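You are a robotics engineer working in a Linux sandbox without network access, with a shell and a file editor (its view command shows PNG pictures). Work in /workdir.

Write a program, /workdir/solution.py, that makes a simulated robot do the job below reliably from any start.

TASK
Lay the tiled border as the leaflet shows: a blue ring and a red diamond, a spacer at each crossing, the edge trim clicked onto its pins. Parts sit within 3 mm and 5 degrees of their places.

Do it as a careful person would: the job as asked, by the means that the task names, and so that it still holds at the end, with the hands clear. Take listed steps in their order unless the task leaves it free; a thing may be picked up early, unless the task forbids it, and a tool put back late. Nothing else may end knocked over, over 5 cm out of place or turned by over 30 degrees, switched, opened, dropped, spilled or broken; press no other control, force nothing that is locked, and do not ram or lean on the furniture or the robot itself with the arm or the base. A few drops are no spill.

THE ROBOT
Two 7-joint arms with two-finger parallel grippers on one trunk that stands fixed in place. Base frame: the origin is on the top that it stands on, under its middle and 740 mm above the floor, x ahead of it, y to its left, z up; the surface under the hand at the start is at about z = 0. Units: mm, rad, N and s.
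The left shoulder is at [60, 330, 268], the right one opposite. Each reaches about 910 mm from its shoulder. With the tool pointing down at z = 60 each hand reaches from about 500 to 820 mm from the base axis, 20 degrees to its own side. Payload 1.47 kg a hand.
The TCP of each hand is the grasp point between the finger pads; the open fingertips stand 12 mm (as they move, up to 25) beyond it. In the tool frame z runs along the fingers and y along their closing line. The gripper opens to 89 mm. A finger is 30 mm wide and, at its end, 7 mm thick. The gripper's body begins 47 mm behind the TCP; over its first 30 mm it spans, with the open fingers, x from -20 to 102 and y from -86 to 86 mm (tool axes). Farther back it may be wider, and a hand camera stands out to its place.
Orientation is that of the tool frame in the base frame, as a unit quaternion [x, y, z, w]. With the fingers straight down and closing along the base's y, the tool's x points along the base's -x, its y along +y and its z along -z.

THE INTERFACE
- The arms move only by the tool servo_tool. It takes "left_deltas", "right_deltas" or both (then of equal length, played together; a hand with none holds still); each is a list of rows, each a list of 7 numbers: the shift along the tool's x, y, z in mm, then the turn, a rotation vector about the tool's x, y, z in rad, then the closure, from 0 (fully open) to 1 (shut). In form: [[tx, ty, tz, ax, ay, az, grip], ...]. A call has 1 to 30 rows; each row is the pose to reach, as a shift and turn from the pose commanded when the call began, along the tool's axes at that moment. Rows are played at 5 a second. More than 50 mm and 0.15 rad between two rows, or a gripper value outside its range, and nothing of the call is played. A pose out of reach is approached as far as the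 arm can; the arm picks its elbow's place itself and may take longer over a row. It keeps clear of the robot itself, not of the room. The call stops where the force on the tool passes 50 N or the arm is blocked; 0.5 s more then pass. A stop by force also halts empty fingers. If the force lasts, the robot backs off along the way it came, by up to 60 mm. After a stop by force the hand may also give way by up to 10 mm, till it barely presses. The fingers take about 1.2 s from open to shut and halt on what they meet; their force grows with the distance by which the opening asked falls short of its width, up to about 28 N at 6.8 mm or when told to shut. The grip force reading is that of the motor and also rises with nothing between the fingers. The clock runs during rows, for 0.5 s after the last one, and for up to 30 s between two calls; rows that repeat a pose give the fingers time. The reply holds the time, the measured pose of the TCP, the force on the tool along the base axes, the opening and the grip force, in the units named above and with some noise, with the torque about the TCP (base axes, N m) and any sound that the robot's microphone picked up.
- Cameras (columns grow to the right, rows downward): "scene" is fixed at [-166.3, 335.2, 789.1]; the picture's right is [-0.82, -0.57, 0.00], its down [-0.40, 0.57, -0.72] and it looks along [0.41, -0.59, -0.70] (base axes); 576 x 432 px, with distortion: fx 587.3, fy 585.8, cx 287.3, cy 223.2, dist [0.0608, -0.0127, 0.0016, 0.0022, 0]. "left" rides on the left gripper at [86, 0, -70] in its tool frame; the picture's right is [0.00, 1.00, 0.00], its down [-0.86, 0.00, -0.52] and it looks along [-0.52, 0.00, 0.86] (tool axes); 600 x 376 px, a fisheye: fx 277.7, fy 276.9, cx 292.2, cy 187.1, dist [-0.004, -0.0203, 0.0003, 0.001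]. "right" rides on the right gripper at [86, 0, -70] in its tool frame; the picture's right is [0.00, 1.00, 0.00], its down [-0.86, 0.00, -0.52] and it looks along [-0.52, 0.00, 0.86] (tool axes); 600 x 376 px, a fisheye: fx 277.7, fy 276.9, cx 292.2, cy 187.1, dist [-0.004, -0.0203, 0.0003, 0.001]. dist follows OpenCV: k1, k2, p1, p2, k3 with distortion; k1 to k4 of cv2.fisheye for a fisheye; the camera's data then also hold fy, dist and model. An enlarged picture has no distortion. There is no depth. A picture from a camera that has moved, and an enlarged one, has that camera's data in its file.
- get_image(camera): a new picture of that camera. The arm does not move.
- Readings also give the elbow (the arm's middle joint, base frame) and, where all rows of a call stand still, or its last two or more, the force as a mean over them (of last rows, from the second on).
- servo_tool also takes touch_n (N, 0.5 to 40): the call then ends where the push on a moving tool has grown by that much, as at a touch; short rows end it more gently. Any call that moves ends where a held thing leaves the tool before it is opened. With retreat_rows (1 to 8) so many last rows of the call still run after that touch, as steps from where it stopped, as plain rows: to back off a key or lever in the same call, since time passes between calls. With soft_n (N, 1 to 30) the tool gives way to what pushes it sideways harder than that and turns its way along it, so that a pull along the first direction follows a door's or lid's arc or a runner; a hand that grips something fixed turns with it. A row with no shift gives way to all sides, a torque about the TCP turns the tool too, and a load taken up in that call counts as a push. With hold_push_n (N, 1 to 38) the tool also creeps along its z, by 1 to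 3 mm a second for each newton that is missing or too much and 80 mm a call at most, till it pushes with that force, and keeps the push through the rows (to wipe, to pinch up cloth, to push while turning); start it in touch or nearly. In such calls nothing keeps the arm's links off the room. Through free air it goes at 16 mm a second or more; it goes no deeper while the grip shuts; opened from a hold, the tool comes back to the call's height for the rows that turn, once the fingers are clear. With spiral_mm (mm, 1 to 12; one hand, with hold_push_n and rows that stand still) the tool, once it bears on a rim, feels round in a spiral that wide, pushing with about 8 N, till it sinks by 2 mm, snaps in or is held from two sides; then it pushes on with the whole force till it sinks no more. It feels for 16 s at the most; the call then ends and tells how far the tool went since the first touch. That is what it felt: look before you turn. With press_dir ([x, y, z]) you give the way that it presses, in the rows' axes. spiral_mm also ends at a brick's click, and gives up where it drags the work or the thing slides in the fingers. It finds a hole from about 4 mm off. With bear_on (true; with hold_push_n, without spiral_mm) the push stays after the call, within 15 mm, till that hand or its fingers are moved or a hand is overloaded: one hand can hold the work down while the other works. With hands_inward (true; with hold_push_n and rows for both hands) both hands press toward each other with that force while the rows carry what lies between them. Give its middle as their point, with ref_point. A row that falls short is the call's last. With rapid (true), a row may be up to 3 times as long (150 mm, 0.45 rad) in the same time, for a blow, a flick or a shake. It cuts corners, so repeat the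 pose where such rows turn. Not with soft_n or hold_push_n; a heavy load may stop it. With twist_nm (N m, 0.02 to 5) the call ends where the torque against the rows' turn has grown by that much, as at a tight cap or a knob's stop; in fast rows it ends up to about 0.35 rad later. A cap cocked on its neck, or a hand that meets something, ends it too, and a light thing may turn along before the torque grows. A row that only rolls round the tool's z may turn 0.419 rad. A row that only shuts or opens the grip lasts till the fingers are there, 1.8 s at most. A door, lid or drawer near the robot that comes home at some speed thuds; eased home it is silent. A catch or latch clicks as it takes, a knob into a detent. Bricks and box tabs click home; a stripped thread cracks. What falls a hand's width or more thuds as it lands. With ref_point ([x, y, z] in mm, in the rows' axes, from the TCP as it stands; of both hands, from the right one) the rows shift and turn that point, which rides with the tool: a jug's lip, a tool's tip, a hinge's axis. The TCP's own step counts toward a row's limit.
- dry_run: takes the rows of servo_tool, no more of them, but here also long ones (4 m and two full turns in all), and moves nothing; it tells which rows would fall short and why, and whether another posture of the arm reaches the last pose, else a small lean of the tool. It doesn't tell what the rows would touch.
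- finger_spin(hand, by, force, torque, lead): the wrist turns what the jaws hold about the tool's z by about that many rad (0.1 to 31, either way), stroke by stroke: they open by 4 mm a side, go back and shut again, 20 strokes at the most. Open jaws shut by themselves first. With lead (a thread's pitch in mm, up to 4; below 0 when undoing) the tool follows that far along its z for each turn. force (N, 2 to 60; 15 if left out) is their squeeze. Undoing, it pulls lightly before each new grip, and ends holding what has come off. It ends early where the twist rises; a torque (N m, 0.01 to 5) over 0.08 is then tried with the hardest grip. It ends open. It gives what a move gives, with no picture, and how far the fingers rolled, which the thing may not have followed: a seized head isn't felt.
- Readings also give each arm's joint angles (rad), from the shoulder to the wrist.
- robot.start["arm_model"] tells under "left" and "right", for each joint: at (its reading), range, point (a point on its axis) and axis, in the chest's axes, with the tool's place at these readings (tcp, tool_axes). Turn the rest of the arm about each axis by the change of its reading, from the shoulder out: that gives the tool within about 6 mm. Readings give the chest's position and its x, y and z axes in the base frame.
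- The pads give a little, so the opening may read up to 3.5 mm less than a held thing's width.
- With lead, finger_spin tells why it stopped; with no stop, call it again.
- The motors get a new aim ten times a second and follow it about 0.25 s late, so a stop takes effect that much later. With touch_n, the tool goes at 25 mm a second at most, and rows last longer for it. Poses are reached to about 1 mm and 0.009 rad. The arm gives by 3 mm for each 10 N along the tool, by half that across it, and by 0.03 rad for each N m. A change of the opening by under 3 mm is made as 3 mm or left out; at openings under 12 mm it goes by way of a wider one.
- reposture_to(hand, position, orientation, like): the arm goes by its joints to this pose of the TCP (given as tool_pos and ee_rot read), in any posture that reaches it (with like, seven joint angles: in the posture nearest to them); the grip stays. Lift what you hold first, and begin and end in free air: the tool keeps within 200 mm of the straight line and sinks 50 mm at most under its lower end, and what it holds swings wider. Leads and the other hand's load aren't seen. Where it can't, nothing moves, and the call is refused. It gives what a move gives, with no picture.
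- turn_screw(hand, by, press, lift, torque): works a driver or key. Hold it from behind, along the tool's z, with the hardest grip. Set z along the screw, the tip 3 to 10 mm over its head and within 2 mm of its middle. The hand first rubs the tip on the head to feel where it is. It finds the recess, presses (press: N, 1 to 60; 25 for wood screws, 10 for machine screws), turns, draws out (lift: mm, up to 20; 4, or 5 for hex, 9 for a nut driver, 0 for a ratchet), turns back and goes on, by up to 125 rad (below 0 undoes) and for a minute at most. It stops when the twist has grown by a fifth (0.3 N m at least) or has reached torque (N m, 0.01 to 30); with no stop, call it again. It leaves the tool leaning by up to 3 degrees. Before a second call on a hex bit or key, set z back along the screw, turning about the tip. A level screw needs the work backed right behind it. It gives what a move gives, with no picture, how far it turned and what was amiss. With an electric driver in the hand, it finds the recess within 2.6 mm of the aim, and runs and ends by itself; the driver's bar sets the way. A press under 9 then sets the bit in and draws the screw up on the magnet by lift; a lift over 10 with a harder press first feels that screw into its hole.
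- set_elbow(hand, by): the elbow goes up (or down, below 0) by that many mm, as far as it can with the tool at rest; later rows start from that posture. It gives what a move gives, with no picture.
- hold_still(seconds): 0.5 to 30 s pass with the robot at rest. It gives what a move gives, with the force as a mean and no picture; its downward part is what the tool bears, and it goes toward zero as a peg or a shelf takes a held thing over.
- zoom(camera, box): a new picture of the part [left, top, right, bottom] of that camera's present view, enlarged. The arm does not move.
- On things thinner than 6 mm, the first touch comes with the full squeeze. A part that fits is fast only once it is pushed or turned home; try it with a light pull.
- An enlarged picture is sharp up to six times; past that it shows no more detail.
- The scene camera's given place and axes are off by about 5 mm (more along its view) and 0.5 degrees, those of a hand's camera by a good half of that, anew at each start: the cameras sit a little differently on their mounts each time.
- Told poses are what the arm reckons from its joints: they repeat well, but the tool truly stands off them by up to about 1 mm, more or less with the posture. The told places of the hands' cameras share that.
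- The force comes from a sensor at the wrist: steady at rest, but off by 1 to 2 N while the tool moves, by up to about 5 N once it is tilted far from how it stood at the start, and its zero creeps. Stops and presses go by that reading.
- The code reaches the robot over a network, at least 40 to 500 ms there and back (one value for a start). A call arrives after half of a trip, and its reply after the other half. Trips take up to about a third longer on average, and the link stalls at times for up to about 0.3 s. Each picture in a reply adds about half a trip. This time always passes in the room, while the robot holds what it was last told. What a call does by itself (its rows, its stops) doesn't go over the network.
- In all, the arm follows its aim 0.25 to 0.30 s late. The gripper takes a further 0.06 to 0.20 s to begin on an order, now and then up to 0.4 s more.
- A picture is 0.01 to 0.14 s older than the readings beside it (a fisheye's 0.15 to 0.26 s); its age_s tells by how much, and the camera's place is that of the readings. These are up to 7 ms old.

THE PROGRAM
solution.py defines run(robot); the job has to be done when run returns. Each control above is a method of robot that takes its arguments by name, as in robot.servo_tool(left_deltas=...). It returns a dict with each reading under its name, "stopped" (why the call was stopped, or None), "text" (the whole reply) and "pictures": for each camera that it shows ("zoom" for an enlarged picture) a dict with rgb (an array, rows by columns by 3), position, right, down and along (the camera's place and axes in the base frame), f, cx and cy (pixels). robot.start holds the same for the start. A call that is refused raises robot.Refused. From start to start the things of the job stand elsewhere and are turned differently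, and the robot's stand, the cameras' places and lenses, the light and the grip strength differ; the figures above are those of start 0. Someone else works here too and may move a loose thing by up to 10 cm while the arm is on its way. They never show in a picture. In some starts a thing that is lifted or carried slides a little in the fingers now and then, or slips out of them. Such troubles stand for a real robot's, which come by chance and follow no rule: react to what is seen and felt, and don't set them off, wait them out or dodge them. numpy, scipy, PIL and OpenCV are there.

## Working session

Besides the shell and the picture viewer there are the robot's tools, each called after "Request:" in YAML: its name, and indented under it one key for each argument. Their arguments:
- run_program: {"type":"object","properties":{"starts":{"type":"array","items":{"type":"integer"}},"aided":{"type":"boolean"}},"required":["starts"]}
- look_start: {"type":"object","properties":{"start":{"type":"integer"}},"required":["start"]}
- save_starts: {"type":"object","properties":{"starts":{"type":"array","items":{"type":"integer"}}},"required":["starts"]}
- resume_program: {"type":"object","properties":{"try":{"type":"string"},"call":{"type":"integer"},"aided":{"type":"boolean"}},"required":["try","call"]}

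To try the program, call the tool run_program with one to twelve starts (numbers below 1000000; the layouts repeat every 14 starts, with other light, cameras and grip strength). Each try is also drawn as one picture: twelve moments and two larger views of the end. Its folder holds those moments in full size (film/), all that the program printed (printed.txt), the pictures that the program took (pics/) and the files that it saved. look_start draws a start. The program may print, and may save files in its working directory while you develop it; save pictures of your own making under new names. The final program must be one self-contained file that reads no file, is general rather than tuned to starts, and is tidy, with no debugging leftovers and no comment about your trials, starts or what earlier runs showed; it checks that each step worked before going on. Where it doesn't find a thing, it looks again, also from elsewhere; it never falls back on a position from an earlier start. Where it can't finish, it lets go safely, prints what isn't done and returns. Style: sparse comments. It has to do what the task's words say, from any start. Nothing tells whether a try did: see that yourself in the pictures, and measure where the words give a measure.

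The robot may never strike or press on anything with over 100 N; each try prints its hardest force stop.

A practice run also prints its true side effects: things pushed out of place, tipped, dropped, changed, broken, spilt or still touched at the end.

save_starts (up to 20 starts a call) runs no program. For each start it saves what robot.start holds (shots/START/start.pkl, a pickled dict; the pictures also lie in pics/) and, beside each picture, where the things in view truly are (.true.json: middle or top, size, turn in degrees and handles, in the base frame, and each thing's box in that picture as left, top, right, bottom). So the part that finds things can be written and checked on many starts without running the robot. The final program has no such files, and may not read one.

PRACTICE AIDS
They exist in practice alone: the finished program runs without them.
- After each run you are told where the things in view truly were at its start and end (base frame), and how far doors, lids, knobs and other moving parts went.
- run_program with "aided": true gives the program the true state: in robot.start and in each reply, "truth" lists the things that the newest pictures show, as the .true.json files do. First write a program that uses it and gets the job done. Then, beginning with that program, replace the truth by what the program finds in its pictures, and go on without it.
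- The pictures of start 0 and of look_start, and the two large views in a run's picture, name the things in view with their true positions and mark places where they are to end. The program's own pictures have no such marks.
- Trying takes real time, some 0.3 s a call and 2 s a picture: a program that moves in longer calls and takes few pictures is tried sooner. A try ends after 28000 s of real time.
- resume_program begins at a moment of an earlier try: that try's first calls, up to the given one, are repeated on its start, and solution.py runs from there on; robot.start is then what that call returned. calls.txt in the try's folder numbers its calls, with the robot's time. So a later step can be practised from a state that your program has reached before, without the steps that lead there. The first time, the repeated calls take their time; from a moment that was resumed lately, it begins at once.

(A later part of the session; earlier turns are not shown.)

```bash
cd /workdir && cat src/b.py
```

```text
# ---------------------------------------------------------------- finding things

CELL = 2.0
GRID = np.stack(np.meshgrid(np.arange(0, 720, CELL), np.arange(-800, 340, CELL), indexing='ij'), -1)
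FAR = 430.0


def level(z):
    return np.dstack([GRID, np.full(GRID.shape[:2], float(z))])


def chart(view, z, far=FAR):
    """A view's colours on the plane at height z, and where on it the view sees."""
    points = level(z)
    seen = np.linalg.norm(GRID - view.eye[:2], axis=-1) < far
    seen[seen] = view.sees(points[seen])
    return view.colours(points), seen


def footprint(box, margin):
    pose, lo, hi = box
    outline = cv2.convexHull(apply(pose, corners(lo - margin, hi + margin))[:, :2].astype(np.float32))[:, 0]
    mask = np.zeros(GRID.shape[:2], np.uint8)
    cv2.fillConvexPoly(mask, np.round((outline - GRID[0, 0])[:, ::-1] / CELL).astype(np.int32), 1)
    return mask > 0


def match(evidence, pattern, size, yaws, least, gap):
    """Places (score, x, y, yaw), best first, where evidence (-1 to 1) agrees with pattern(x, y)."""
    rows, cols = np.nonzero(evidence > 0)
    if not len(rows):
        return []
    n = int(size / CELL)
    window = np.s_[max(rows.min() - n, 0):rows.max() + n, max(cols.min() - n, 0):cols.max() + n]
    evidence = evidence[window].astype(np.float32)
    u, v = np.mgrid[-n:n + 1, -n:n + 1] * CELL
    scores = []
    for yaw in yaws:
        kernel = pattern(u * np.cos(yaw) + v * np.sin(yaw), v * np.cos(yaw) - u * np.sin(yaw))
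        kernel = sum(side * s / side.sum() / 2 for s in (1, -1) for side in [np.maximum(kernel * s, 0)])
        scores.append(cv2.filter2D(evidence, -1, kernel.astype(np.float32), borderType=cv2.BORDER_CONSTANT))
    best, turn, found = np.max(scores, 0), np.argmax(scores, 0), []
    while best.max() > least and len(found) < 12:
        at = np.unravel_index(best.argmax(), best.shape)
        found.append((best[at], *GRID[window][at], yaws[turn[at]]))
        best[np.linalg.norm(GRID[window] - GRID[window][at], axis=-1) < gap] = -1
    return found


def bareness(views, z, far=FAR):
    """How surely some view sees the table through each point at height z, and which any sees."""
    bare, known = np.zeros(GRID.shape[:2], np.float32), np.zeros(GRID.shape[:2], bool)
    for view in views:
        colours, seen = chart(view, z, far)
        bare = np.maximum(bare, cv2.blur(colours['table'] * seen, (2, 2)))
        known |= seen
    return bare, known


def learn_tint(camera, views):
    points = level(0)[50:225:4, 120:475:4].reshape(-1, 3)
    tints = np.vstack([view.sample(view.tints, view.project(points))[view.sees(points)] for view in views])
    tint = np.median(tints[tints.sum(1) > np.median(tints.sum(1))], 0)
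    for _ in range(5):
        tint = np.median(tints[np.argsort(np.linalg.norm(tints - tint, axis=1))[:len(tints) // 3]], 0)
    camera.table = tint


def find_board(views):
    def pattern(x, y):
        out = np.maximum(abs(x + 5) - 80, abs(y) - 130)
        return ((out < 0) & (out > -40)) * 1.0 - ((out > 0) & (out < 12))

    bare, known = bareness(views, BED)
    for _, x, y, yaw in match((1 - 2 * bare) * known, pattern, 175, np.radians(np.arange(-24, 25, 2)), 0.55, 100):
        return place(x, y, 0, yaw)
    return None


def calibrate(camera, views, board):
    """Fits the camera's seat and the board's pose to views of the board from several sides."""
    def poses(x):
        seat = motion(x[6:12])
        return [view.pose @ inv(view.told @ seat) @ board @ motion(x[:6] + x[12 + 6 * k:18 + 6 * k])
                for k, view in enumerate(views)]

    things = [(view, board_edges(apply(inv(board), view.eye)), ()) for view in views]
    spread = [5, 5, 0, 0, 0, 0.03] + [3] * 3 + [0.006] * 3 + ([0.4] * 3 + [0.001] * 3) * len(views)
    rims = [(view, rows[rows[:, 2] == BED], boxes) for view, rows, boxes in things]
    x, _ = refine(rims, poses, spread, (9, 6, 4, 3, 2))
    x, found = refine(things, poses, spread, (2, 1.5, 1, 1), x)
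    if min(share for share, _ in found) < 0.45:
        return None
    camera.mount, camera.margin = x[6:12], 1.2
    return board @ motion(x[:6])


def paint(colour):
    def pattern(x, y):
        u, v = 25 - x, 25 - y
        band = abs(np.hypot(u, v) - 31.5) < 12.5 if colour == 'blue' else abs(u + v - 36) < 14
        return (np.maximum(abs(x), abs(y)) < 25) * (2.0 * band - 1)
    return pattern


def find_tiles(views, allowed):
    """Tiles on the table; of several sightings the nearest counts."""
    sightings = []
    for view in views:
        colours, seen = chart(view, 16, 380)
        for colour in TILES:
            evidence = (2 * colours[colour] - 1) * (seen & allowed)
            for _, x, y, yaw in match(evidence, paint(colour), 36, np.arange(36) * PI / 18, 0.6, 35):
                tile = Part(colour, place(x, y, 16, yaw))
                tile.pose, share = fit([view], tile, tile.pose, (3, 3, 0, 0, 0, 0.1), (4, 3, 2))
                if share > 0.7:
                    sightings.append((apart(tile.pose, view.pose), tile))
    tiles = []
    for _, tile in sorted(sightings, key=lambda s: s[0]):
        if all(apart(tile.pose, other.pose) > 35 for other in tiles):
            tiles.append(tile)
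    return tiles


def find_spacers(views, allowed, z=10):
    votes, voters = np.zeros(GRID.shape[:2]), np.full(GRID.shape[:2], 0.2)
    for view in views:
        colours, seen = chart(view, z)
        votes, voters = votes + colours['spacer'] * seen, voters + seen
    blobs = ((votes / voters > 0.6) & allowed).astype(np.uint8)
    _, _, stats, middles = cv2.connectedComponentsWithStats(blobs)
    return [Part('spacer', place(*(GRID[0, 0] + middle[::-1] * CELL), z + 15.5))
            for middle, area in zip(middles[1:], stats[1:, 4] * CELL ** 2) if 100 < area < 1500]


def find_trim(views, allowed):
    def pattern(x, y):
        out = np.maximum(abs(x) - 7, abs(y) - 113)
        return (out < -1) * 1.0 - ((out > 1) & (out < 12))

    bare, known = bareness(views, 16)
    evidence = (1 - 2 * bare) * (known & allowed)
    for _, x, y, yaw in match(evidence, pattern, 126, np.radians(np.arange(-90, 90, 2)), 0.55, 60):
        trim = Part('trim', place(x, y, 16, yaw))
        near = sorted(views, key=lambda view: apart(view.pose, trim.pose))[:4]
        trim.pose, _ = fit(near, trim, trim.pose, (2, 4, 0, 0, 0, 0.02), (4, 3, 2), on_table=True)
        return [trim]
    return []


def tile_guesses(views, colour, allowed):
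    guesses = []
    for view, z in itertools.product(views, (16, 28, 42)):
        colours, seen = chart(view, z)
        evidence = (2 * colours[colour] - 1) * (seen & allowed)
        guesses += [(score, place(x, y, z, yaw))
                    for score, x, y, yaw in match(evidence, paint(colour), 36, np.arange(36) * PI / 18, 0.4, 25)]
    return [pose for _, pose in sorted(guesses, key=lambda g: -g[0])]


def spacer_guesses(views, allowed):
    guesses = []
    for z in (0, BED, FACE):
        for spacer in find_spacers(views, allowed, z + 10):
            guesses += [spacer.pose @ place(yaw=k * PI / 8) for k in range(4)]
            guesses += [spacer.pose @ place(z=-17, yaw=k * PI / 6) @ motion(np.array([13, 0, 0, 0, PI / 2, 0]))
                        @ place(yaw=PI / 4) for k in range(12)]
    return guesses


def find_lost(views, lost, others):
    """Where a part has got to, near its last pose and lying in any way; None where it isn't seen."""
    allowed = np.linalg.norm(GRID - lost.pose[:2, 3], axis=-1) < (260 if lost.kind == 'trim' else 160)
    kin = [other for other in others if other.kind == lost.kind]
    if lost.kind in TILES:
        guesses = tile_guesses(views, lost.kind, allowed)
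    elif lost.kind == 'spacer':
        guesses = spacer_guesses(views, allowed & ~np.any([footprint(other.box(), 2) for other in kin], 0))
    else:
        guesses = [trim.pose for trim in find_trim(views, allowed)]

    def new(pose):
        return all(np.linalg.norm(pose[:3, 3] - other.pose[:3, 3]) > 13 for other in kin)

    best = (None, 0.6)
    for guess in list(filter(new, guesses))[:48]:
        pose, share = fit(views, lost, guess, (4, 4, 4, 0.2, 0.2, 0.2), (7, 5, 3, 2, 1, 0.8), on_table=True)
        if share > best[1] and new(pose):
            best = pose, share
        if best[1] > 0.88:
            break
    note('  lost', lost.kind, len(guesses), best[0] is not None and show(best[0]), round(best[1], 2))  #DEV
    for view in views: keep(view, [(lost.edges(view, True), best[0], ())] * (best[0] is not None))  #DEV
    return best[0]


def table_map(views):
    """Where the table is bare, and how tall what stands behind its bare part may be."""
    square = lambda n: np.ones((n, n), np.uint8)
    bare = cv2.morphologyEx((bareness(views, 0, 650)[0] > 0.5).astype(np.uint8), cv2.MORPH_CLOSE, square(2))
    bare = cv2.morphologyEx(bare, cv2.MORPH_OPEN, square(3))
    _, labels, stats, _ = cv2.connectedComponentsWithStats(bare, connectivity=4)
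    bare = (bare > 0) & (stats[labels, 4] * CELL ** 2 > 4000)
    table = np.zeros(bare.shape, np.uint8)
    cv2.fillConvexPoly(table, cv2.convexHull(np.argwhere(bare)[:, ::-1].astype(np.int32)), 1)
    table = np.maximum.accumulate(cv2.erode(table, square(5)), 0) > 0
    return bare, table


def standing(covered, behind):
    """Heights of what isn't part of the job: wide things behind x are taken as leaflet tents."""
    wide = cv2.morphologyEx((covered & (GRID[..., 0] > behind)).astype(np.uint8), cv2.MORPH_OPEN,
                            np.ones((33, 33), np.uint8))
    wide = cv2.dilate(wide, np.ones((5, 5), np.uint8)) & covered
    depth = np.cumsum(wide, 0) * CELL
    return np.where(wide > 0, np.clip(10 + 2.9 * depth, 10, 280), 60.0 * covered)
```

```bash
cd /workdir && cat src/c.py
```

```text
# ---------------------------------------------------------------- arms

DOWN = np.diag([-1.0, 1.0, -1.0, 1.0])
BASES = {'left': np.array([60.0, 330.0]), 'right': np.array([60.0, -330.0])}
PARKS = {'left': place(320, 250, 330, PI / 2), 'right': place(220, -600, 280, PI / 2)}
LOOKOUTS = {'left': [(300, -20, 250, 0.2), (300, -120, 250, PI / 2), (300, 0, 250, PI), (300, -100, 250, -PI / 2)],
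            'right': [(300, -620, 250, PI / 2), (300, -400, 250, PI / 2), (320, -330, 250, PI),
                      (300, -330, 250, -PI / 2)]}


def raised(pose, by):
    return place(z=by) @ pose


def at_height(pose, z):
    return raised(pose, z - pose[2, 3])


def swivelled(pose, by):
    return rigid(place(yaw=by)[:3, :3] @ pose[:3, :3], pose[:3, 3])


class Arm:
    def __init__(self, robot, side):
        self.robot, self.side, self.base = robot, side, BASES[side]
        self.camera, self.lens = Camera(), robot.start['pictures'][side]
        self.closure, self.shift, self.parked, self.snaps = 0.0, np.eye(4), False, 0
        self.read(robot.start)
        self.aim = self.pose

    def read(self, reply):
        self.reply = reply
        axes = Rotation.from_quat(reply[self.side + '_ee_rot']).as_matrix()
        self.pose = rigid(axes, reply[self.side + '_tool_pos']) @ DOWN
        self.opening = reply[self.side + '_opening']
        self.snaps += any('heard' in line and 'snap' in line for line in reply['text'].split('\n'))

    def unfold(self, pose):
        """Radius and bearing from the arm's base, height, turn of the wrist, and the two tilts."""
        dx, dy = pose[:2, 3] - self.base
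        bearing, yaw = np.arctan2(dy, dx), heading(pose)
        tilt = Rotation.from_matrix((place(yaw=-yaw) @ pose)[:3, :3]).as_rotvec()
        return np.array([np.hypot(dx, dy), bearing, pose[2, 3], (yaw - bearing + 0.1) % (2 * PI) - 0.1, *tilt[:2]])

    def fold(self, v):
        x, y = self.base + v[0] * np.array([np.cos(v[1]), np.sin(v[1])])
        return place(x, y, v[2], v[1] + v[3]) @ motion(np.array([0, 0, 0, v[4], v[5], 0]))

    def sweep(self, way, step, turn):
        """Poses along a way that swings round the base and keeps the wrist within its range."""
        path, way = [], [self.unfold(pose) for pose in way]
        for a, b in zip(way, way[1:]):
            d = b - a
            length = np.linalg.norm([d[0], d[1] * max(a[0], b[0]), d[2]])
            n = int(max(1, np.ceil(length / step), np.ceil(np.linalg.norm([d[1] + d[3], d[4], d[5]]) / turn)))
            path += [self.fold(a + d * k / n) for k in range(1, n + 1)]
        return path

    def ease(self, pose):
        """Roughly how many mm a pose lies inside what the arm can reach."""
        wrist = pose[:2, 3] + 250 * pose[:2, 2]
        own, other = (np.linalg.norm(wrist - self.base * (1, s)) for s in (1, -1))
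        turn = (heading(pose) - np.arctan2(*(wrist - self.base)[::-1])) % (2 * PI)
        return min(own - (180 if turn > PI else 192), 712 - np.hypot(own, pose[2, 3] - 25), other - 180,
                   200 * (PI - 0.35 - abs(turn - PI)))

    def rows(self, path):
        rows, last = [], np.zeros(3)
        for pose in path:
            step = inv(self.aim @ DOWN) @ pose @ DOWN
            turn = Rotation.from_matrix(step[:3, :3]).as_rotvec()
            other_way = turn * (1 - 2 * PI / max(np.linalg.norm(turn), 1e-9))
            last = min(turn, other_way, key=lambda v: np.linalg.norm(v - last))
            rows.append([*map(float, step[:3, 3]), *map(float, last), self.closure])
        return {self.side + '_deltas': rows}

    def reaches(self, way):
        scale = 1.0
        while len(path := self.sweep([self.aim, *way], 80 * scale, 0.6 * scale)) > 30 and scale < 5:
            scale *= 1.2
        try:
            text = self.robot.dry_run(**self.rows(path))['text']
        except self.robot.Refused:
            note('dry refused', len(path))  #DEV
            return False
        if 'every row is in reach' not in text: note('dry', self.side, len(path), text[:230].replace('\n', ' '))  #DEV
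        return 'every row is in reach' in text

    def play(self, path, **options):
        """Plays the rows; False where they were cut short."""
        reply = self.robot.servo_tool(**self.rows(path), **options)
        self.read(reply)
        self.aim, self.parked = path[-1], False
        miss = inv(self.aim) @ self.pose
        shift, turn = np.linalg.norm(miss[:3, 3]), lean(miss) + abs(heading(miss))
        if reply['stopped'] and 'touch_n' not in options or not reply['stopped'] and (shift > 4 or turn > .05): note('  cut', self.side, show(self.pose), 'aim', show(self.aim), reply[self.side + '_ft_force'], brief(reply))  #DEV
        if reply['stopped'] or shift > 1.8 or turn > 0.025:
            self.aim = self.pose
        return not reply['stopped'] and shift < 4 and turn < 0.05

    def move(self, *way, step=40.0, rest=1, **options):
        path = self.sweep([self.aim, *way], step, 0.14)
        path += [path[-1]] * rest
        return all(self.play(path[k:k + 20], **options) for k in range(0, len(path), 20))

    def go(self, *way, **options):
        if not self.move(*way, **options):
            raise Trouble(f'the {self.side} arm was stopped on its way')

    def go_exactly(self, *way):
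        """The motors ignore tiny steps, so the last one is made large in both shift and turn."""
        self.go(*way[:-1], raised(way[-1], 2.5) @ place(yaw=0.022), way[-1], rest=2)

    def hop_to(self, goal, slack, lift=0.0):
        """Hops till the hand's readings, not just its aim, agree with the goal."""
        for _ in range(4):
            miss, turn = goal[:2, 3] - self.pose[:2, 3], wrap(heading(goal) - heading(self.pose))
            if np.linalg.norm(miss) < slack and abs(turn) < 0.007:
                return
            turn *= abs(turn) > 0.005
            aim = place(*miss, lift) @ swivelled(self.aim, turn)
            self.go(raised(self.aim, 2.5), raised(swivelled(aim, 0.015 * np.sign(turn)), 2.5), aim, rest=2)
            lift = 0.0

    def lower(self, by, force, step, up=(0, 0, 1)):
        """Goes down till the hand meets something; gives how far it went."""
        top = self.aim
        done = self.move(place(*np.multiply(up, -by)) @ top, step=step, touch_n=force)
        went = (top[:3, 3] - self.pose[:3, 3]) @ up
        if not done:
            self.aim = place(*np.multiply(up, -went)) @ top
        return went

    def keep_elbow_up(self):
        out, elbow = self.pose[:2, 3] - self.base, self.reply[self.side + '_elbow'][:2] - self.base
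        if abs(out[0] * elbow[1] - out[1] * elbow[0]) > 95 * np.linalg.norm(out):
            self.read(self.robot.set_elbow(hand=self.side, by=200))
            note('  elbow', self.side, elbow + self.base, self.reply[self.side + '_elbow'])  #DEV
            self.aim = self.pose

    def ask(self, opening):
        self.closure = float(np.clip(1 - (opening + 0.3) / 88.9, 0, 1)) if opening else 1.0

    def grip(self, opening):
        self.ask(opening)
        self.play([self.aim] * 3)

    def look(self, points=None):
        """The camera's whole view, or the part of it that holds the points, enlarged."""
        if points is None:
            name, reply = self.side, self.robot.get_image(camera=self.side)
        else:
            uv = fisheye(self.lens, apply(inv(self.pose @ DOWN @ rigid(CAMERA_AXES, CAMERA_AT)), points))
            lo, hi = np.clip(uv.min(0) - 4, 0, (540, 316)), np.clip(uv.max(0) + 4, 60, (600, 376))
            name, reply = 'zoom', self.robot.zoom(camera=self.side, box=[int(v) for v in (*lo, *hi)])
        return View(reply['pictures'][name], self.pose, self.opening, self.camera)


# ---------------------------------------------------------------- planning

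BOARD_BOXES = [((-85, -130, 0), (75, 130, BED)), ((52, -113, 0), (60, 113, RAIL)),
               ((-52, 105, 0), (52, 113, RAIL)), ((-52, -113, 0), (52, -105, RAIL)),
               ((-62, 82, 0), (-56, 88, 22)), ((-62, -88, 0), (-56, -82, 22))]
STOREYS = np.array([0, 60, 75, 90, 105, 120, 140, 160, 180, 210, 240, 280])
DEPTHS = {'blue': 6.0, 'red': 6.0, 'spacer': 9.5, 'trim': 5.5}


@functools.lru_cache(None)
def hand_points(opening):
    half, tip = opening / 2, -fingertip(opening)
    wide = max(half + 42, 60)
    finger = np.vstack([lattice((-15, half, tip), (15, half + 7.5, tip), 3.8),
                        lattice((-16, half + 2, tip + 17), (16, half + 15, tip + 17), 7),
                        lattice((-20, half + 28, tip + 40), (20, half + 28, tip + 40), 20)])
    body = [lattice((-104, -wide, 47), (22, wide, 47), 26), lattice((-114, -wide, 77), (42, wide, 77), 32)]
    return np.vstack([finger, finger * (1, -1, 1), *body, ring(55, 150, 12), ring(55, 230, 12)])


def grips(part):
    """(cost, the hand's pose in the part's frame); only level grips will do for laying."""
    if part.kind == 'spacer':
        turns, shifts = [(k * PI / 8, (2, 1, 0, 1)[k % 4]) for k in range(16)], [(7, 0)]
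    elif part.kind == 'trim':
        turns, shifts = [(PI / 2, 0), (-PI / 2, 0)], [(s, (s / 35) ** 2) for s in (0, 25, -25, 50, -50, 68, -68)]
    else:
        turns, shifts = [(k * PI / 2, 0) for k in range(4)], [(0, 0), (10, 1.5), (-10, 1.5)]
    for (turn, a), (shift, b), pitch in itertools.product(turns, shifts, (0, 0.2, -0.2, 0.35, -0.35, 0.47, -0.47)):
        depth = 13 - 15 * np.sin(abs(pitch)) if pitch else DEPTHS[part.kind]
        shift *= part.kind != 'spacer' or not pitch
        grip = place(0, 0, -depth, turn) @ motion(np.array([shift, 0, 0, 0, pitch, 0])) @ place(z=fingertip(part.width))
        yield a + b + 5 * abs(pitch), grip


class Plan:
    """An arm takes a part with a grip and brings it to a goal: a slot, or a free spot (slot None)."""

    def __init__(self, arm, part, grip, goal, slot):
        self.arm, self.part, self.grip, self.goal, self.slot = arm, part, grip, goal, slot
        self.wide = part.width + (8 if part.kind in TILES else 12)
        self.key = (arm.side, part.kind, *np.round(flat(part.pose @ grip) / (15, 15, 0.3)), round(lean(grip), 1))

    @property
    def pick(self):
        return self.part.pose @ self.grip

    @property
    def up(self):
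        """The way out from the pick: as steep as the plane of the jaws allows."""
        closing = self.pick[:3, 1]
        up = (0, 0, 1) - closing * closing[2]
        return up / np.linalg.norm(up)

    def above(self, by):
        return place(*self.up * by) @ self.pick

    @property
    def hover(self):
        """The hand's pose with the part just above all that lies on the board."""
        return at_height(self.goal, FACE + 4 + self.part.height) @ self.grip


class Room:
    def __init__(self, board, heights, bare):
        self.board, self.bare = board, bare
        self.fixed = [(board, np.array(lo, float), np.array(hi, float)) for lo, hi in BOARD_BOXES]
        self.distance = CELL * np.stack([cv2.distanceTransform((heights <= z).astype(np.uint8), cv2.DIST_L2, 5)
                                         for z in STOREYS]).clip(0, 1000)
        self.loose, self.laid = [], {}

    @property
    def parts(self):
        return [*self.loose, *self.laid.values()]

    def boxes(self, without=None):
        return self.fixed + [part.box() for part in self.parts if part is not without]

    def near_board(self, part):
        return (abs(apply(inv(self.board), part.pose[:3, 3])[:2]) < np.add((85, 130), part.hi[1])).all()

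    @staticmethod
    def cells(points):
        index = np.round((points[:, :2] - GRID[0, 0]) / CELL).astype(int)
        return tuple(np.clip(index, 0, np.array(GRID.shape[:2]) - 1).T)

    def clearance(self, points, without):
        storey = np.maximum(np.searchsorted(STOREYS, points[:, 2] - 5, 'right') - 1, 0)
        least = self.distance[(storey, *self.cells(points))].min() - 4 if points[:, 2].min() > -0.1 else -1
        low = points[points[:, 2] < 75]
        for T, lo, hi in self.boxes(without) if len(low) else ():
            q = (low - T[:3, 3]) @ T[:3, :3]
            least = min(least, np.sqrt((np.maximum(np.maximum(lo - q, q - hi), 0) ** 2).sum(1).min()))
        return least

    def room_for(self, arm, poses, opening, without=None):
        points = []
        for pose in poses:
            inward = np.r_[arm.base - pose[:2, 3], 0]
            wrist = apply(pose, (0, 0, 245)) + 76 * inward / np.linalg.norm(inward)
            points += [apply(pose, hand_points(round(opening))), wrist + ring(60, -45, 10)]
        return self.clearance(np.vstack(points), without)

    def room_under(self, part, poses):
        points = np.vstack([apply(pose, lattice(part.lo, (*part.hi[:2], part.lo[2]), 9)) for pose in poses])
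        posts = [(BASES['left'], 62), (BASES['right'], 62), ((0, 0), 48)]
        return min(self.clearance(points, part),
                   *(np.linalg.norm(points[:, :2] - at, axis=1).min() - radius for at, radius in posts))

    def route(self, arm, start, end, opening, plan=None):
        """A clear way between two poses: up, over, perhaps by a detour, and down."""
        part = plan and plan.part
        floor = min(max(start[2, 3], end[2, 3] + (3 if plan else 0)), 160)
        detours = [(0, 0), (-90, 0), (0, -90), (50, 0), (0, 50), (50, 50), (-170, 0), (0, -170), (-90, -90)]
        for (out, back), rise in itertools.product(detours, (0, 18, 45, 90)):
            a, b = (at_height(pose, max(pose[2, 3], floor + rise)) for pose in (start, end))
            way = [a] + [place(out) @ a] * bool(out) + [place(back) @ b] * bool(back) + [b]
            path = [a] + arm.sweep(way, 20, 0.2)
            if min(map(arm.ease, path)) < min(0, arm.ease(start), arm.ease(end)) - 1:
                continue
            if self.room_for(arm, path, opening, part) < min(4, self.room_for(arm, [a, b], opening, part) - 1):
                continue
            if plan is None or self.room_under(part, [pose @ inv(plan.grip) for pose in path]) > 4:
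                return [pose for pose in way if not np.allclose(pose, start) and not np.allclose(pose, end)] + [end]
        return None

    def holds(self, arm, part, level):
        """(cost, grip) for the ways in which an arm can get at a part."""
        found = []
        for cost, grip in grips(part):
            pick = part.pose @ grip
            if (lean(grip) > 0.01 and level) or (ease := arm.ease(pick)) < 0:
                continue
            room = self.room_for(arm, [pick], Plan(arm, part, grip, None, None).wide, part)
            if room > 0.5:
                found.append((cost + max(0, 6 - room) + max(0, 25 - ease) / 8, grip))
        return sorted(found, key=lambda f: f[0])

    def direct_plans(self, arm, parts, wishes):
        """wishes: (slot, kind, pose, cost)."""
        found = []
        for part in parts:
            wanted = [wish for wish in wishes if wish[1] == part.kind]
            for cost, grip in self.holds(arm, part, True) if wanted else ():
                for slot, _, goal, extra in wanted:
                    ease = min(arm.ease(goal @ grip), arm.ease(raised(goal @ grip, 20)))
                    if ease > 0 and self.room_for(arm, [goal @ grip], part.width + 6, part) > 0.5:
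                        found.append((cost + extra + max(0, 25 - ease) / 8, Plan(arm, part, grip, goal, slot)))
        return found

    def side_plan(self, arm, part, grip, suits):
        """The nearest free spot of the table to which a part can be brought and that suits."""
        here = flat(part.pose)
        spots = [(x, y, here[2] + turn) for x, y in lattice((150, -560), (450, 60), 30)
                 for turn in (0, 0.4, -0.4, 0.9, -0.9, 1.57, -1.57, 2.3, -2.3, PI)]
        under = lattice(part.lo - (12, 12, 0), (*part.hi[:2] + 12, part.lo[2]), 9)
        for x, y, yaw in sorted(spots, key=lambda s: np.hypot(*(s - here)[:2]) + 40 * abs(s[2] - here[2])):
            goal = place(x, y, part.height, yaw)
            if part.kind == 'trim' and abs(wrap(yaw)) > 1.2 or arm.ease(goal @ grip) < 10:
                continue
            if not self.bare[self.cells(apply(goal, under))].all() or self.room_under(part, [goal]) < 16:
                continue
            if self.room_for(arm, [goal @ grip], part.width + 8, part) < 6:
                continue
            was, part.pose = part.pose, goal
            good = suits(part)
            part.pose = was
            if good:
                return Plan(arm, part, grip, goal, None)
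        return None
```

```bash
cd /workdir && sed -n 1,340p src/d.py
```

```text
# ---------------------------------------------------------------- the job

ROWS = (26.85, -26.9)
COLUMNS = (-79.9, -26.65, 26.65, 79.9)
SLID_IN = ((1, 1), (1, 2))
ORDER = ([(0, column) for column in range(4)], [(1, 0), (1, 3)], SLID_IN)
COUNTS = {'blue': 4, 'red': 4, 'spacer': 3, 'trim': 1}
NUDGES = ((0, 0, 0), (-22, 30, 0.15), (10, -25, -0.1))


class Job:
    def __init__(self, robot):
        self.robot = robot
        self.arms = [Arm(robot, 'right'), Arm(robot, 'left')]
        self.room = self.carrying = self.lost = None
        self.failed, self.crooked = collections.Counter(), set()
        self.searches, self.unsure, self.disturbed, self.clicked, self.inspected = 0, False, False, False, False

    # ------------------------------------------------------------ getting about

    def use(self, arm):
        for other in self.arms:
            if other is not arm and not other.parked:
                self.travel(other, PARKS[other.side])
                other.keep_elbow_up()
                other.parked = True

    def travel(self, arm, pose):
        free = self.room is None or min(arm.aim[2, 3], pose[2, 3]) > 230
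        way = [pose] if free else self.room.route(arm, arm.aim, pose, 88.9 * (1 - arm.closure))
        if way is None:
            raise Trouble(f'no clear way for the {arm.side} arm')
        arm.go(*way)

    def go_to_one(self, spots, opening, down=0):
        """Brings an arm to the cheapest (cost, pose) that it reaches, and from which it can go down."""
        options = [(cost + 1.5 * arm.parked + max(0, 25 - ease) / 5 + abs(arm.unfold(pose) - arm.unfold(arm.aim))[3] / 4,
                    arm, pose) for arm in self.arms for cost, pose in spots
                   if (ease := min(arm.ease(pose), arm.ease(raised(pose, -down)))) > 0]
        for _, arm, pose in sorted(options, key=lambda o: o[0])[:30]:
            if self.room.room_for(arm, [pose], opening) > 3:
                self.use(arm)
                way = self.room.route(arm, arm.aim, pose, max(opening, arm.opening))
                if way and arm.reaches([*way, raised(pose, -down)]):
                    arm.ask(opening)
                    arm.go(*way, rest=2)
                    return arm
        raise Trouble('a place is out of reach')

    # ------------------------------------------------------------ looking round

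    def look_round(self, arm, nudge):
        self.use(arm)
        arm.ask(89)
        views = []
        for x, y, z, yaw in LOOKOUTS[arm.side]:
            self.travel(arm, place(x + nudge[0], y + nudge[1], z, yaw + nudge[2]))
            views.append(arm.look())
        return views

    def look_at_board(self, arm, board, yaws):
        self.use(arm)
        arm.ask(89)
        views = []
        for yaw in yaws:
            spots = (board @ place(x, y, 175, yaw) for x, y in ((0, 0), (0, 50), (20, 90), (0, 130)))
            self.travel(arm, next((pose for pose in spots if arm.ease(pose) > 40), board @ place(0, 170, 175, yaw)))
            views.append(arm.look(apply(board, lattice((-88, -133, BED), (78, 133, BED), 40))))
        return views

    def explore(self):
        """Finds the board and the parts, and from three sides of the board how each camera sits."""
        views, board, nudge = [], None, NUDGES[self.searches % 3]
        self.searches += 1
        for arm in self.arms[::-1]:
            own = self.look_round(arm, nudge)
            learn_tint(arm.camera, own)
            views += own
            board = find_board(views) if board is None else board
            if board is not None:
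                board = calibrate(arm.camera, self.look_at_board(arm, board, (-PI / 2, PI, PI / 2)), board)
            note('board', arm.side, None if board is None else show(board), arm.camera.mount * (1, 1, 1, 57, 57, 57))  #DEV
        if board is None or not all(arm.camera.mount.any() for arm in self.arms):
            raise Trouble('the board was not found')
        self.take_stock(views, board)

    def take_stock(self, views, board):
        laid = self.room.laid if self.room else {}
        bed = (board, *np.array(BOARD_BOXES[0], float))
        bare, table = table_map(views)
        covered = table & ~bare & ~footprint(bed, 14)
        allowed = table & (standing(covered, board[0, 3]) < 100) & ~footprint(bed, 2)
        parts = find_tiles(views, allowed) + find_spacers(views, allowed)
        for part in parts:
            allowed &= ~footprint(part.box(), 2)
        if 'trim' not in laid:
            parts += find_trim(views, allowed)
        tents = standing(covered, board[0, 3]) > 100
        tents = cv2.dilate(tents.astype(np.uint8), np.ones((37, 1), np.uint8)) > 0
        for part in parts:
            covered &= ~(footprint(part.box(), 4) | footprint(part.box(), 20) & ~tents)
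        covered = cv2.morphologyEx(covered.astype(np.uint8), cv2.MORPH_OPEN, np.ones((4, 4), np.uint8)) > 0
        self.room = Room(board, standing(covered, board[0, 3]), table & ~covered)
        self.room.loose, self.room.laid = parts, laid
        note('stock', ' '.join(f'{p.kind[0]}({p.pose[0, 3]:.0f},{p.pose[1, 3]:.0f})' for p in parts))  #DEV

    def search(self):
        """Looks over the whole table again, and over the board for what is missing then."""
        nudge = NUDGES[self.searches % 3]
        self.searches += 1
        arms = sorted(self.arms, key=lambda arm: arm.parked)
        self.take_stock([view for arm in arms for view in self.look_round(arm, nudge)], self.room.board)
        self.unsure, views = False, None
        for kind, count in COUNTS.items():
            if sum(part.kind == kind for part in self.room.parts) < count:
                views = views or self.look_at_board(self.arms[0], self.room.board, (PI / 2, -PI / 2))
                self.retrieve(views, Part(kind, self.room.board))

    def look_for_lost(self):
        """Looks from two sides at where a part was last."""
        lost, self.lost, self.unsure = self.lost, None, True
        x, y = lost.pose[:2, 3]
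        spots = [(np.hypot(*off) / 25, place(x + off[0], y + off[1], 160, k * PI / 4))
                 for off in lattice((-80, -80), (80, 80), 40) for k in range(8)]
        views, size = [], 170 if lost.kind == 'trim' else 125
        for _ in range(2):
            arm = self.go_to_one(spots, 89)
            views.append(arm.look(lattice((x - size, y - size, 15), (x + size, y + size, 15), 50)))
            spots = [spot for spot in spots if abs(wrap(heading(spot[1]) - heading(arm.aim))) > 2]
        self.unsure = not self.retrieve(views, lost)

    def retrieve(self, views, part):
        room = self.room
        pose = find_lost(views, part, room.parts)
        if pose is None:
            return False
        part.pose = levelled(pose, part.height) if lean(pose) < 0.1 and pose[2, 3] < part.height + 3.5 else pose
        self.disturbed |= room.near_board(part)
        for slot, kind, goal in self.open_slots() if part.kind in TILES else ():
            miss = inv(goal) @ pose
            if kind == part.kind and lean(miss) < 0.05 and (abs(np.r_[miss[:3, 3], heading(miss)]) < (13, 13, 2, 0.3)).all():
                part.pose, room.laid[slot] = levelled(pose, FACE), part
                self.crooked.add(slot)
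                return True
        room.loose.append(part)
        return True

    def lose(self, part, why):
        room = self.room
        room.loose = [other for other in room.loose if other is not part]
        room.laid = {slot: other for slot, other in room.laid.items() if other is not part}
        self.lost = part
        raise Trouble(why)

    def align(self, view, centre, subject=None):
        """Sets a view of the board right by the board and by the tiles that lie on it."""
        room = self.room
        others = [part for part in room.laid.values() if part is not subject]
        in_way = [part.box(1.5) for part in [subject, *others] if part and (part is subject or part.kind not in TILES)]
        tiles = [part for part in others if part.kind in TILES and apart(part.pose, centre) < 130]
        things = [(view, board_edges(apply(inv(room.board), view.eye)), in_way + [part.box(0.6) for part in others])]
        things += [(view, TILES[tile.kind], in_way) for tile in tiles]
        frame = place(*centre[:2, 3], FACE)
        poses = [room.board] + [tile.pose for tile in tiles]
        x, found = refine(things, lambda x: [frame @ motion(x) @ inv(frame) @ T for T in poses],
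                          (0.8, 0.8, 0.5, 0.001, 0.001, 0.002), (2.5, 1.5, 0.8, 0.6))
        if sum(share * count for share, count in found) > 40:
            view.shift = frame @ inv(motion(x)) @ inv(frame) @ view.shift
        note('   study', apply(view.shift, frame[:3, 3]) - frame[:3, 3], ' '.join(f'{s:.2f}/{n}' for s, n in found))  #DEV
        keep(view, [(t[1], T, t[2]) for t, T in zip(things, poses)])  #DEV
        for tile, (share, count) in zip(tiles, found[1:]):
            if count > 80 and share < 0.9 and subject is not None and apart(tile.pose, centre) < 90:
                pose, better = fit([view], tile, tile.pose, (1, 1, 0, 0, 0, 0.02), (2.5, 1.2, 0.6), in_way)
                note('   moved?', show(inv(room.board) @ tile.pose), show(inv(room.board) @ pose), f'{share:.2f} {better:.2f}')  #DEV
                if better > max(share + 0.1, 0.85):
                    tile.pose = pose

    def study(self, arm, subject, extent):
        """A close view of a part on or over the board."""
        board = self.room.board
        middle = apply(inv(board), subject.pose[:3, 3])
        lo, hi = np.maximum(middle[:2] - extent, (-88, -122)), np.minimum(middle[:2] + extent, (66, 122))
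        view = arm.look(apply(board, lattice((*lo, FACE - 4), (*hi, FACE - 4), 20)))
        view.shift = arm.shift
        self.align(view, subject.pose, subject)
        arm.shift = view.shift
        return view

    def inspect(self):
        """Measures all that has been laid, from both ends of the board."""
        room, arm = self.room, self.arms[0]
        views = self.look_at_board(arm, room.board, (PI / 2, -PI / 2)[::1 if heading(arm.aim) > 0 else -1])
        for view in views:
            self.align(view, room.board)
        for slot, part in list(room.laid.items()):
            boxes = [other.box() for other in room.laid.values()
                     if other is not part and (other.kind == 'spacer' or part.kind == 'spacer')]
            spread = (2, 2, 0, 0, 0, 0.04) if part.kind in TILES else (1, 1, 2, 0.02, 0.02, 0.01)
            pose, share = best_fit(views, part, [part.pose, self.proper(slot)], spread, (4, 2.5, 1.5, 0.8), boxes)
            miss = inv(self.proper(slot)) @ pose
            note('  inspect', slot, show(miss), f'{share:.2f}')  #DEV
            for view in views: keep(view, [(part.edges(view), pose, boxes)])  #DEV
            if share < 0.45 or part.kind not in TILES and np.linalg.norm(miss[:3, 3]) > 4:
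                self.lose(part, f'a {part.kind} part has left its place')
            if part.kind in TILES:
                part.pose = pose
        final = self.clicked
        for slot, part in room.laid.items():
            if part.kind in TILES and not (self.close(slot, 2.2, 0.06) if final else self.straight(slot, 3)):
                self.crooked.add(slot)
        self.disturbed, self.inspected = False, final and not self.crooked

    # ------------------------------------------------------------ fetching

    def ways(self, plan):
        """The way to above the part, and the way with it to above its goal."""
        arm, room = plan.arm, self.room
        there = room.route(arm, arm.aim, plan.above(70), plan.wide)
        back = there and self.way_with(plan, plan.pick)
        return (there, back) if back else None

    def way_with(self, plan, start):
        lowest = apply(start @ inv(plan.grip), corners(plan.part.lo, plan.part.hi))[:, 2].min()
        lifted = raised(start, max(12, FACE + 7 - lowest))
        way = self.room.route(plan.arm, lifted, plan.hover, plan.part.width, plan)
        return way and [lifted] + way

    def workable(self, plan):
        self.use(plan.arm)
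        ways = self.ways(plan)
        return ways and plan.arm.reaches([*ways[0], plan.pick, *ways[1], plan.goal @ plan.grip])

    def choose(self, wishes):
        """A plan that lays a part, or else one that brings a part to where it can be got at."""
        room = self.room
        strays = [part for part in room.loose if not part.on_table]
        wanted = strays or [part for part in room.loose if any(part.kind == wish[1] for wish in wishes)]
        if not wanted:
            self.unsure = True
            raise Trouble('a part was not found')
        options = []
        for arm in () if strays else self.arms:
            plans = [(cost + 4 * self.failed[plan.key] + 1.5 * arm.parked, plan)
                     for cost, plan in room.direct_plans(arm, wanted, wishes) if self.failed[plan.key] < 2]
            options.append(sorted(plans, key=lambda p: p[0])[:6])
        for plans in sorted(filter(None, options), key=lambda plans: plans[0][0]):
            for _, plan in plans:
                if self.workable(plan):
                    return plan

        def suits(part):
            if strays:
                return any(room.holds(arm, part, True) for arm in self.arms)
            if part not in wanted:
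                return all(apart(part.pose, other.pose) > 90 for other in wanted)
            return any(cost < 2.5 for arm in self.arms for cost, _ in room.direct_plans(arm, [part], wishes))

        near = [p for p in room.loose if p not in wanted and any(apart(p.pose, w.pose) < 140 for w in wanted)]
        for parts in (wanted, near):
            holds = [(cost + 1.5 * arm.parked, arm, part, grip) for arm in self.arms for part in parts
                     for cost, grip in room.holds(arm, part, False)[:6]]
            for _, arm, part, grip in sorted(holds, key=lambda h: h[0])[:20]:
                if self.failed[Plan(arm, part, grip, None, None).key] < 2:
                    plan = room.side_plan(arm, part, grip, suits)
                    if plan and self.workable(plan):
                        return plan
        self.unsure = True
        raise Trouble('a part is out of reach')

    def spot(self, arm, part):
        """Measures a loose part from close by."""
        view = arm.look(None if part.kind == 'trim' else part.pose[:3, 3] + lattice((-42, -42, -8), (42, 42, -8), 21))
        guesses, spread, reaches = [part.pose], (4, 4, 0, 0, 0, 0.05), (6, 4, 2, 1, 0.8)
        if not part.on_table:
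            spread, reaches = (1.5, 1.5, 1, 0.03, 0.03, 0.03), (3, 2, 1, 0.8)
        elif part.kind == 'spacer':
            guesses = [part.pose @ place(yaw=k * PI / 8) for k in (0, 2, 1, -1)]
            spread, reaches = (3, 3, 0, 0, 0, 0.2), (5, 3, 1.5, 0.7)
        pose, share = best_fit([view], part, guesses, spread, reaches, enough=0.95, on_table=part.on_table)
        note('  spot', part.kind, show(pose), f'{share:.2f} moved {apart(pose, part.pose):.1f}')  #DEV
        keep(view, [(part.edges(view, part.on_table), pose, ())])  #DEV
        if share < 0.55:
            self.lose(part, 'a part is not where it was')
        part.pose = pose

    def fetch(self, wishes):
        """Brings a part to just above a wished place; None where one was only put aside."""
        for _ in range(4):
            plan = self.choose(wishes)
            arm, part, planned = plan.arm, plan.part, plan.pick
            note('plan', arm.side, part.kind, show(part.pose), 'pick', show(plan.pick), '->', plan.slot, show(plan.goal))  #DEV
            arm.ask(plan.wide)
            self.travel(arm, plan.above(70))
            arm.keep_elbow_up()
            self.spot(arm, part)
            if apart(planned, plan.pick) > 6 or abs(wrap(heading(planned) - heading(plan.pick))) > 0.15:
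                continue
            way = self.way_with(plan, plan.pick)
            if way and self.room.room_for(arm, [plan.pick], plan.wide, part) > 0.3:
                self.take(plan, way)
                return self.put_down(plan) if plan.slot is None else plan
        raise Trouble('a part could not be got at')

    def take(self, plan, way):
        arm, part = plan.arm, plan.part
        self.failed[plan.key] += 1
        arm.go_exactly(plan.above(24))
        if arm.lower(24, 5, 4.8, plan.up) < 22:
            self.lose(part, 'the fingers met something')
        arm.grip(0)
        note('  grip', arm.opening, arm.reply[arm.side + '_grip_force'])  #DEV
        if not -3.5 < arm.opening - part.width < 2:
            self.lose(part, 'the grip missed')
        self.carrying = plan
        self.room.loose.remove(part)
        arm.go(way[0], step=12, rest=0)
        arm.go_exactly(*way[1:])
        self.check_hold(plan)
        self.failed[plan.key] -= 0.7

    def check_hold(self, plan):
        if plan.arm.opening < plan.part.width - 4:
            raise Trouble('a part slipped from the fingers')

    def release(self, plan, pose):
        self.check_hold(plan)
        self.carrying, plan.part.pose = None, pose
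        if plan.slot is None:
            self.room.loose.append(plan.part)
        else:
            self.room.laid[plan.slot] = plan.part
        plan.arm.grip(plan.part.width + 6)

    def put_down(self, plan):
        arm, put = plan.arm, plan.goal @ plan.grip
        arm.go(raised(put, 28))
        if arm.lower(32, 3.5, 3) < 17:
            self.room.bare &= ~footprint((plan.goal, plan.part.lo, plan.part.hi), 10)
```

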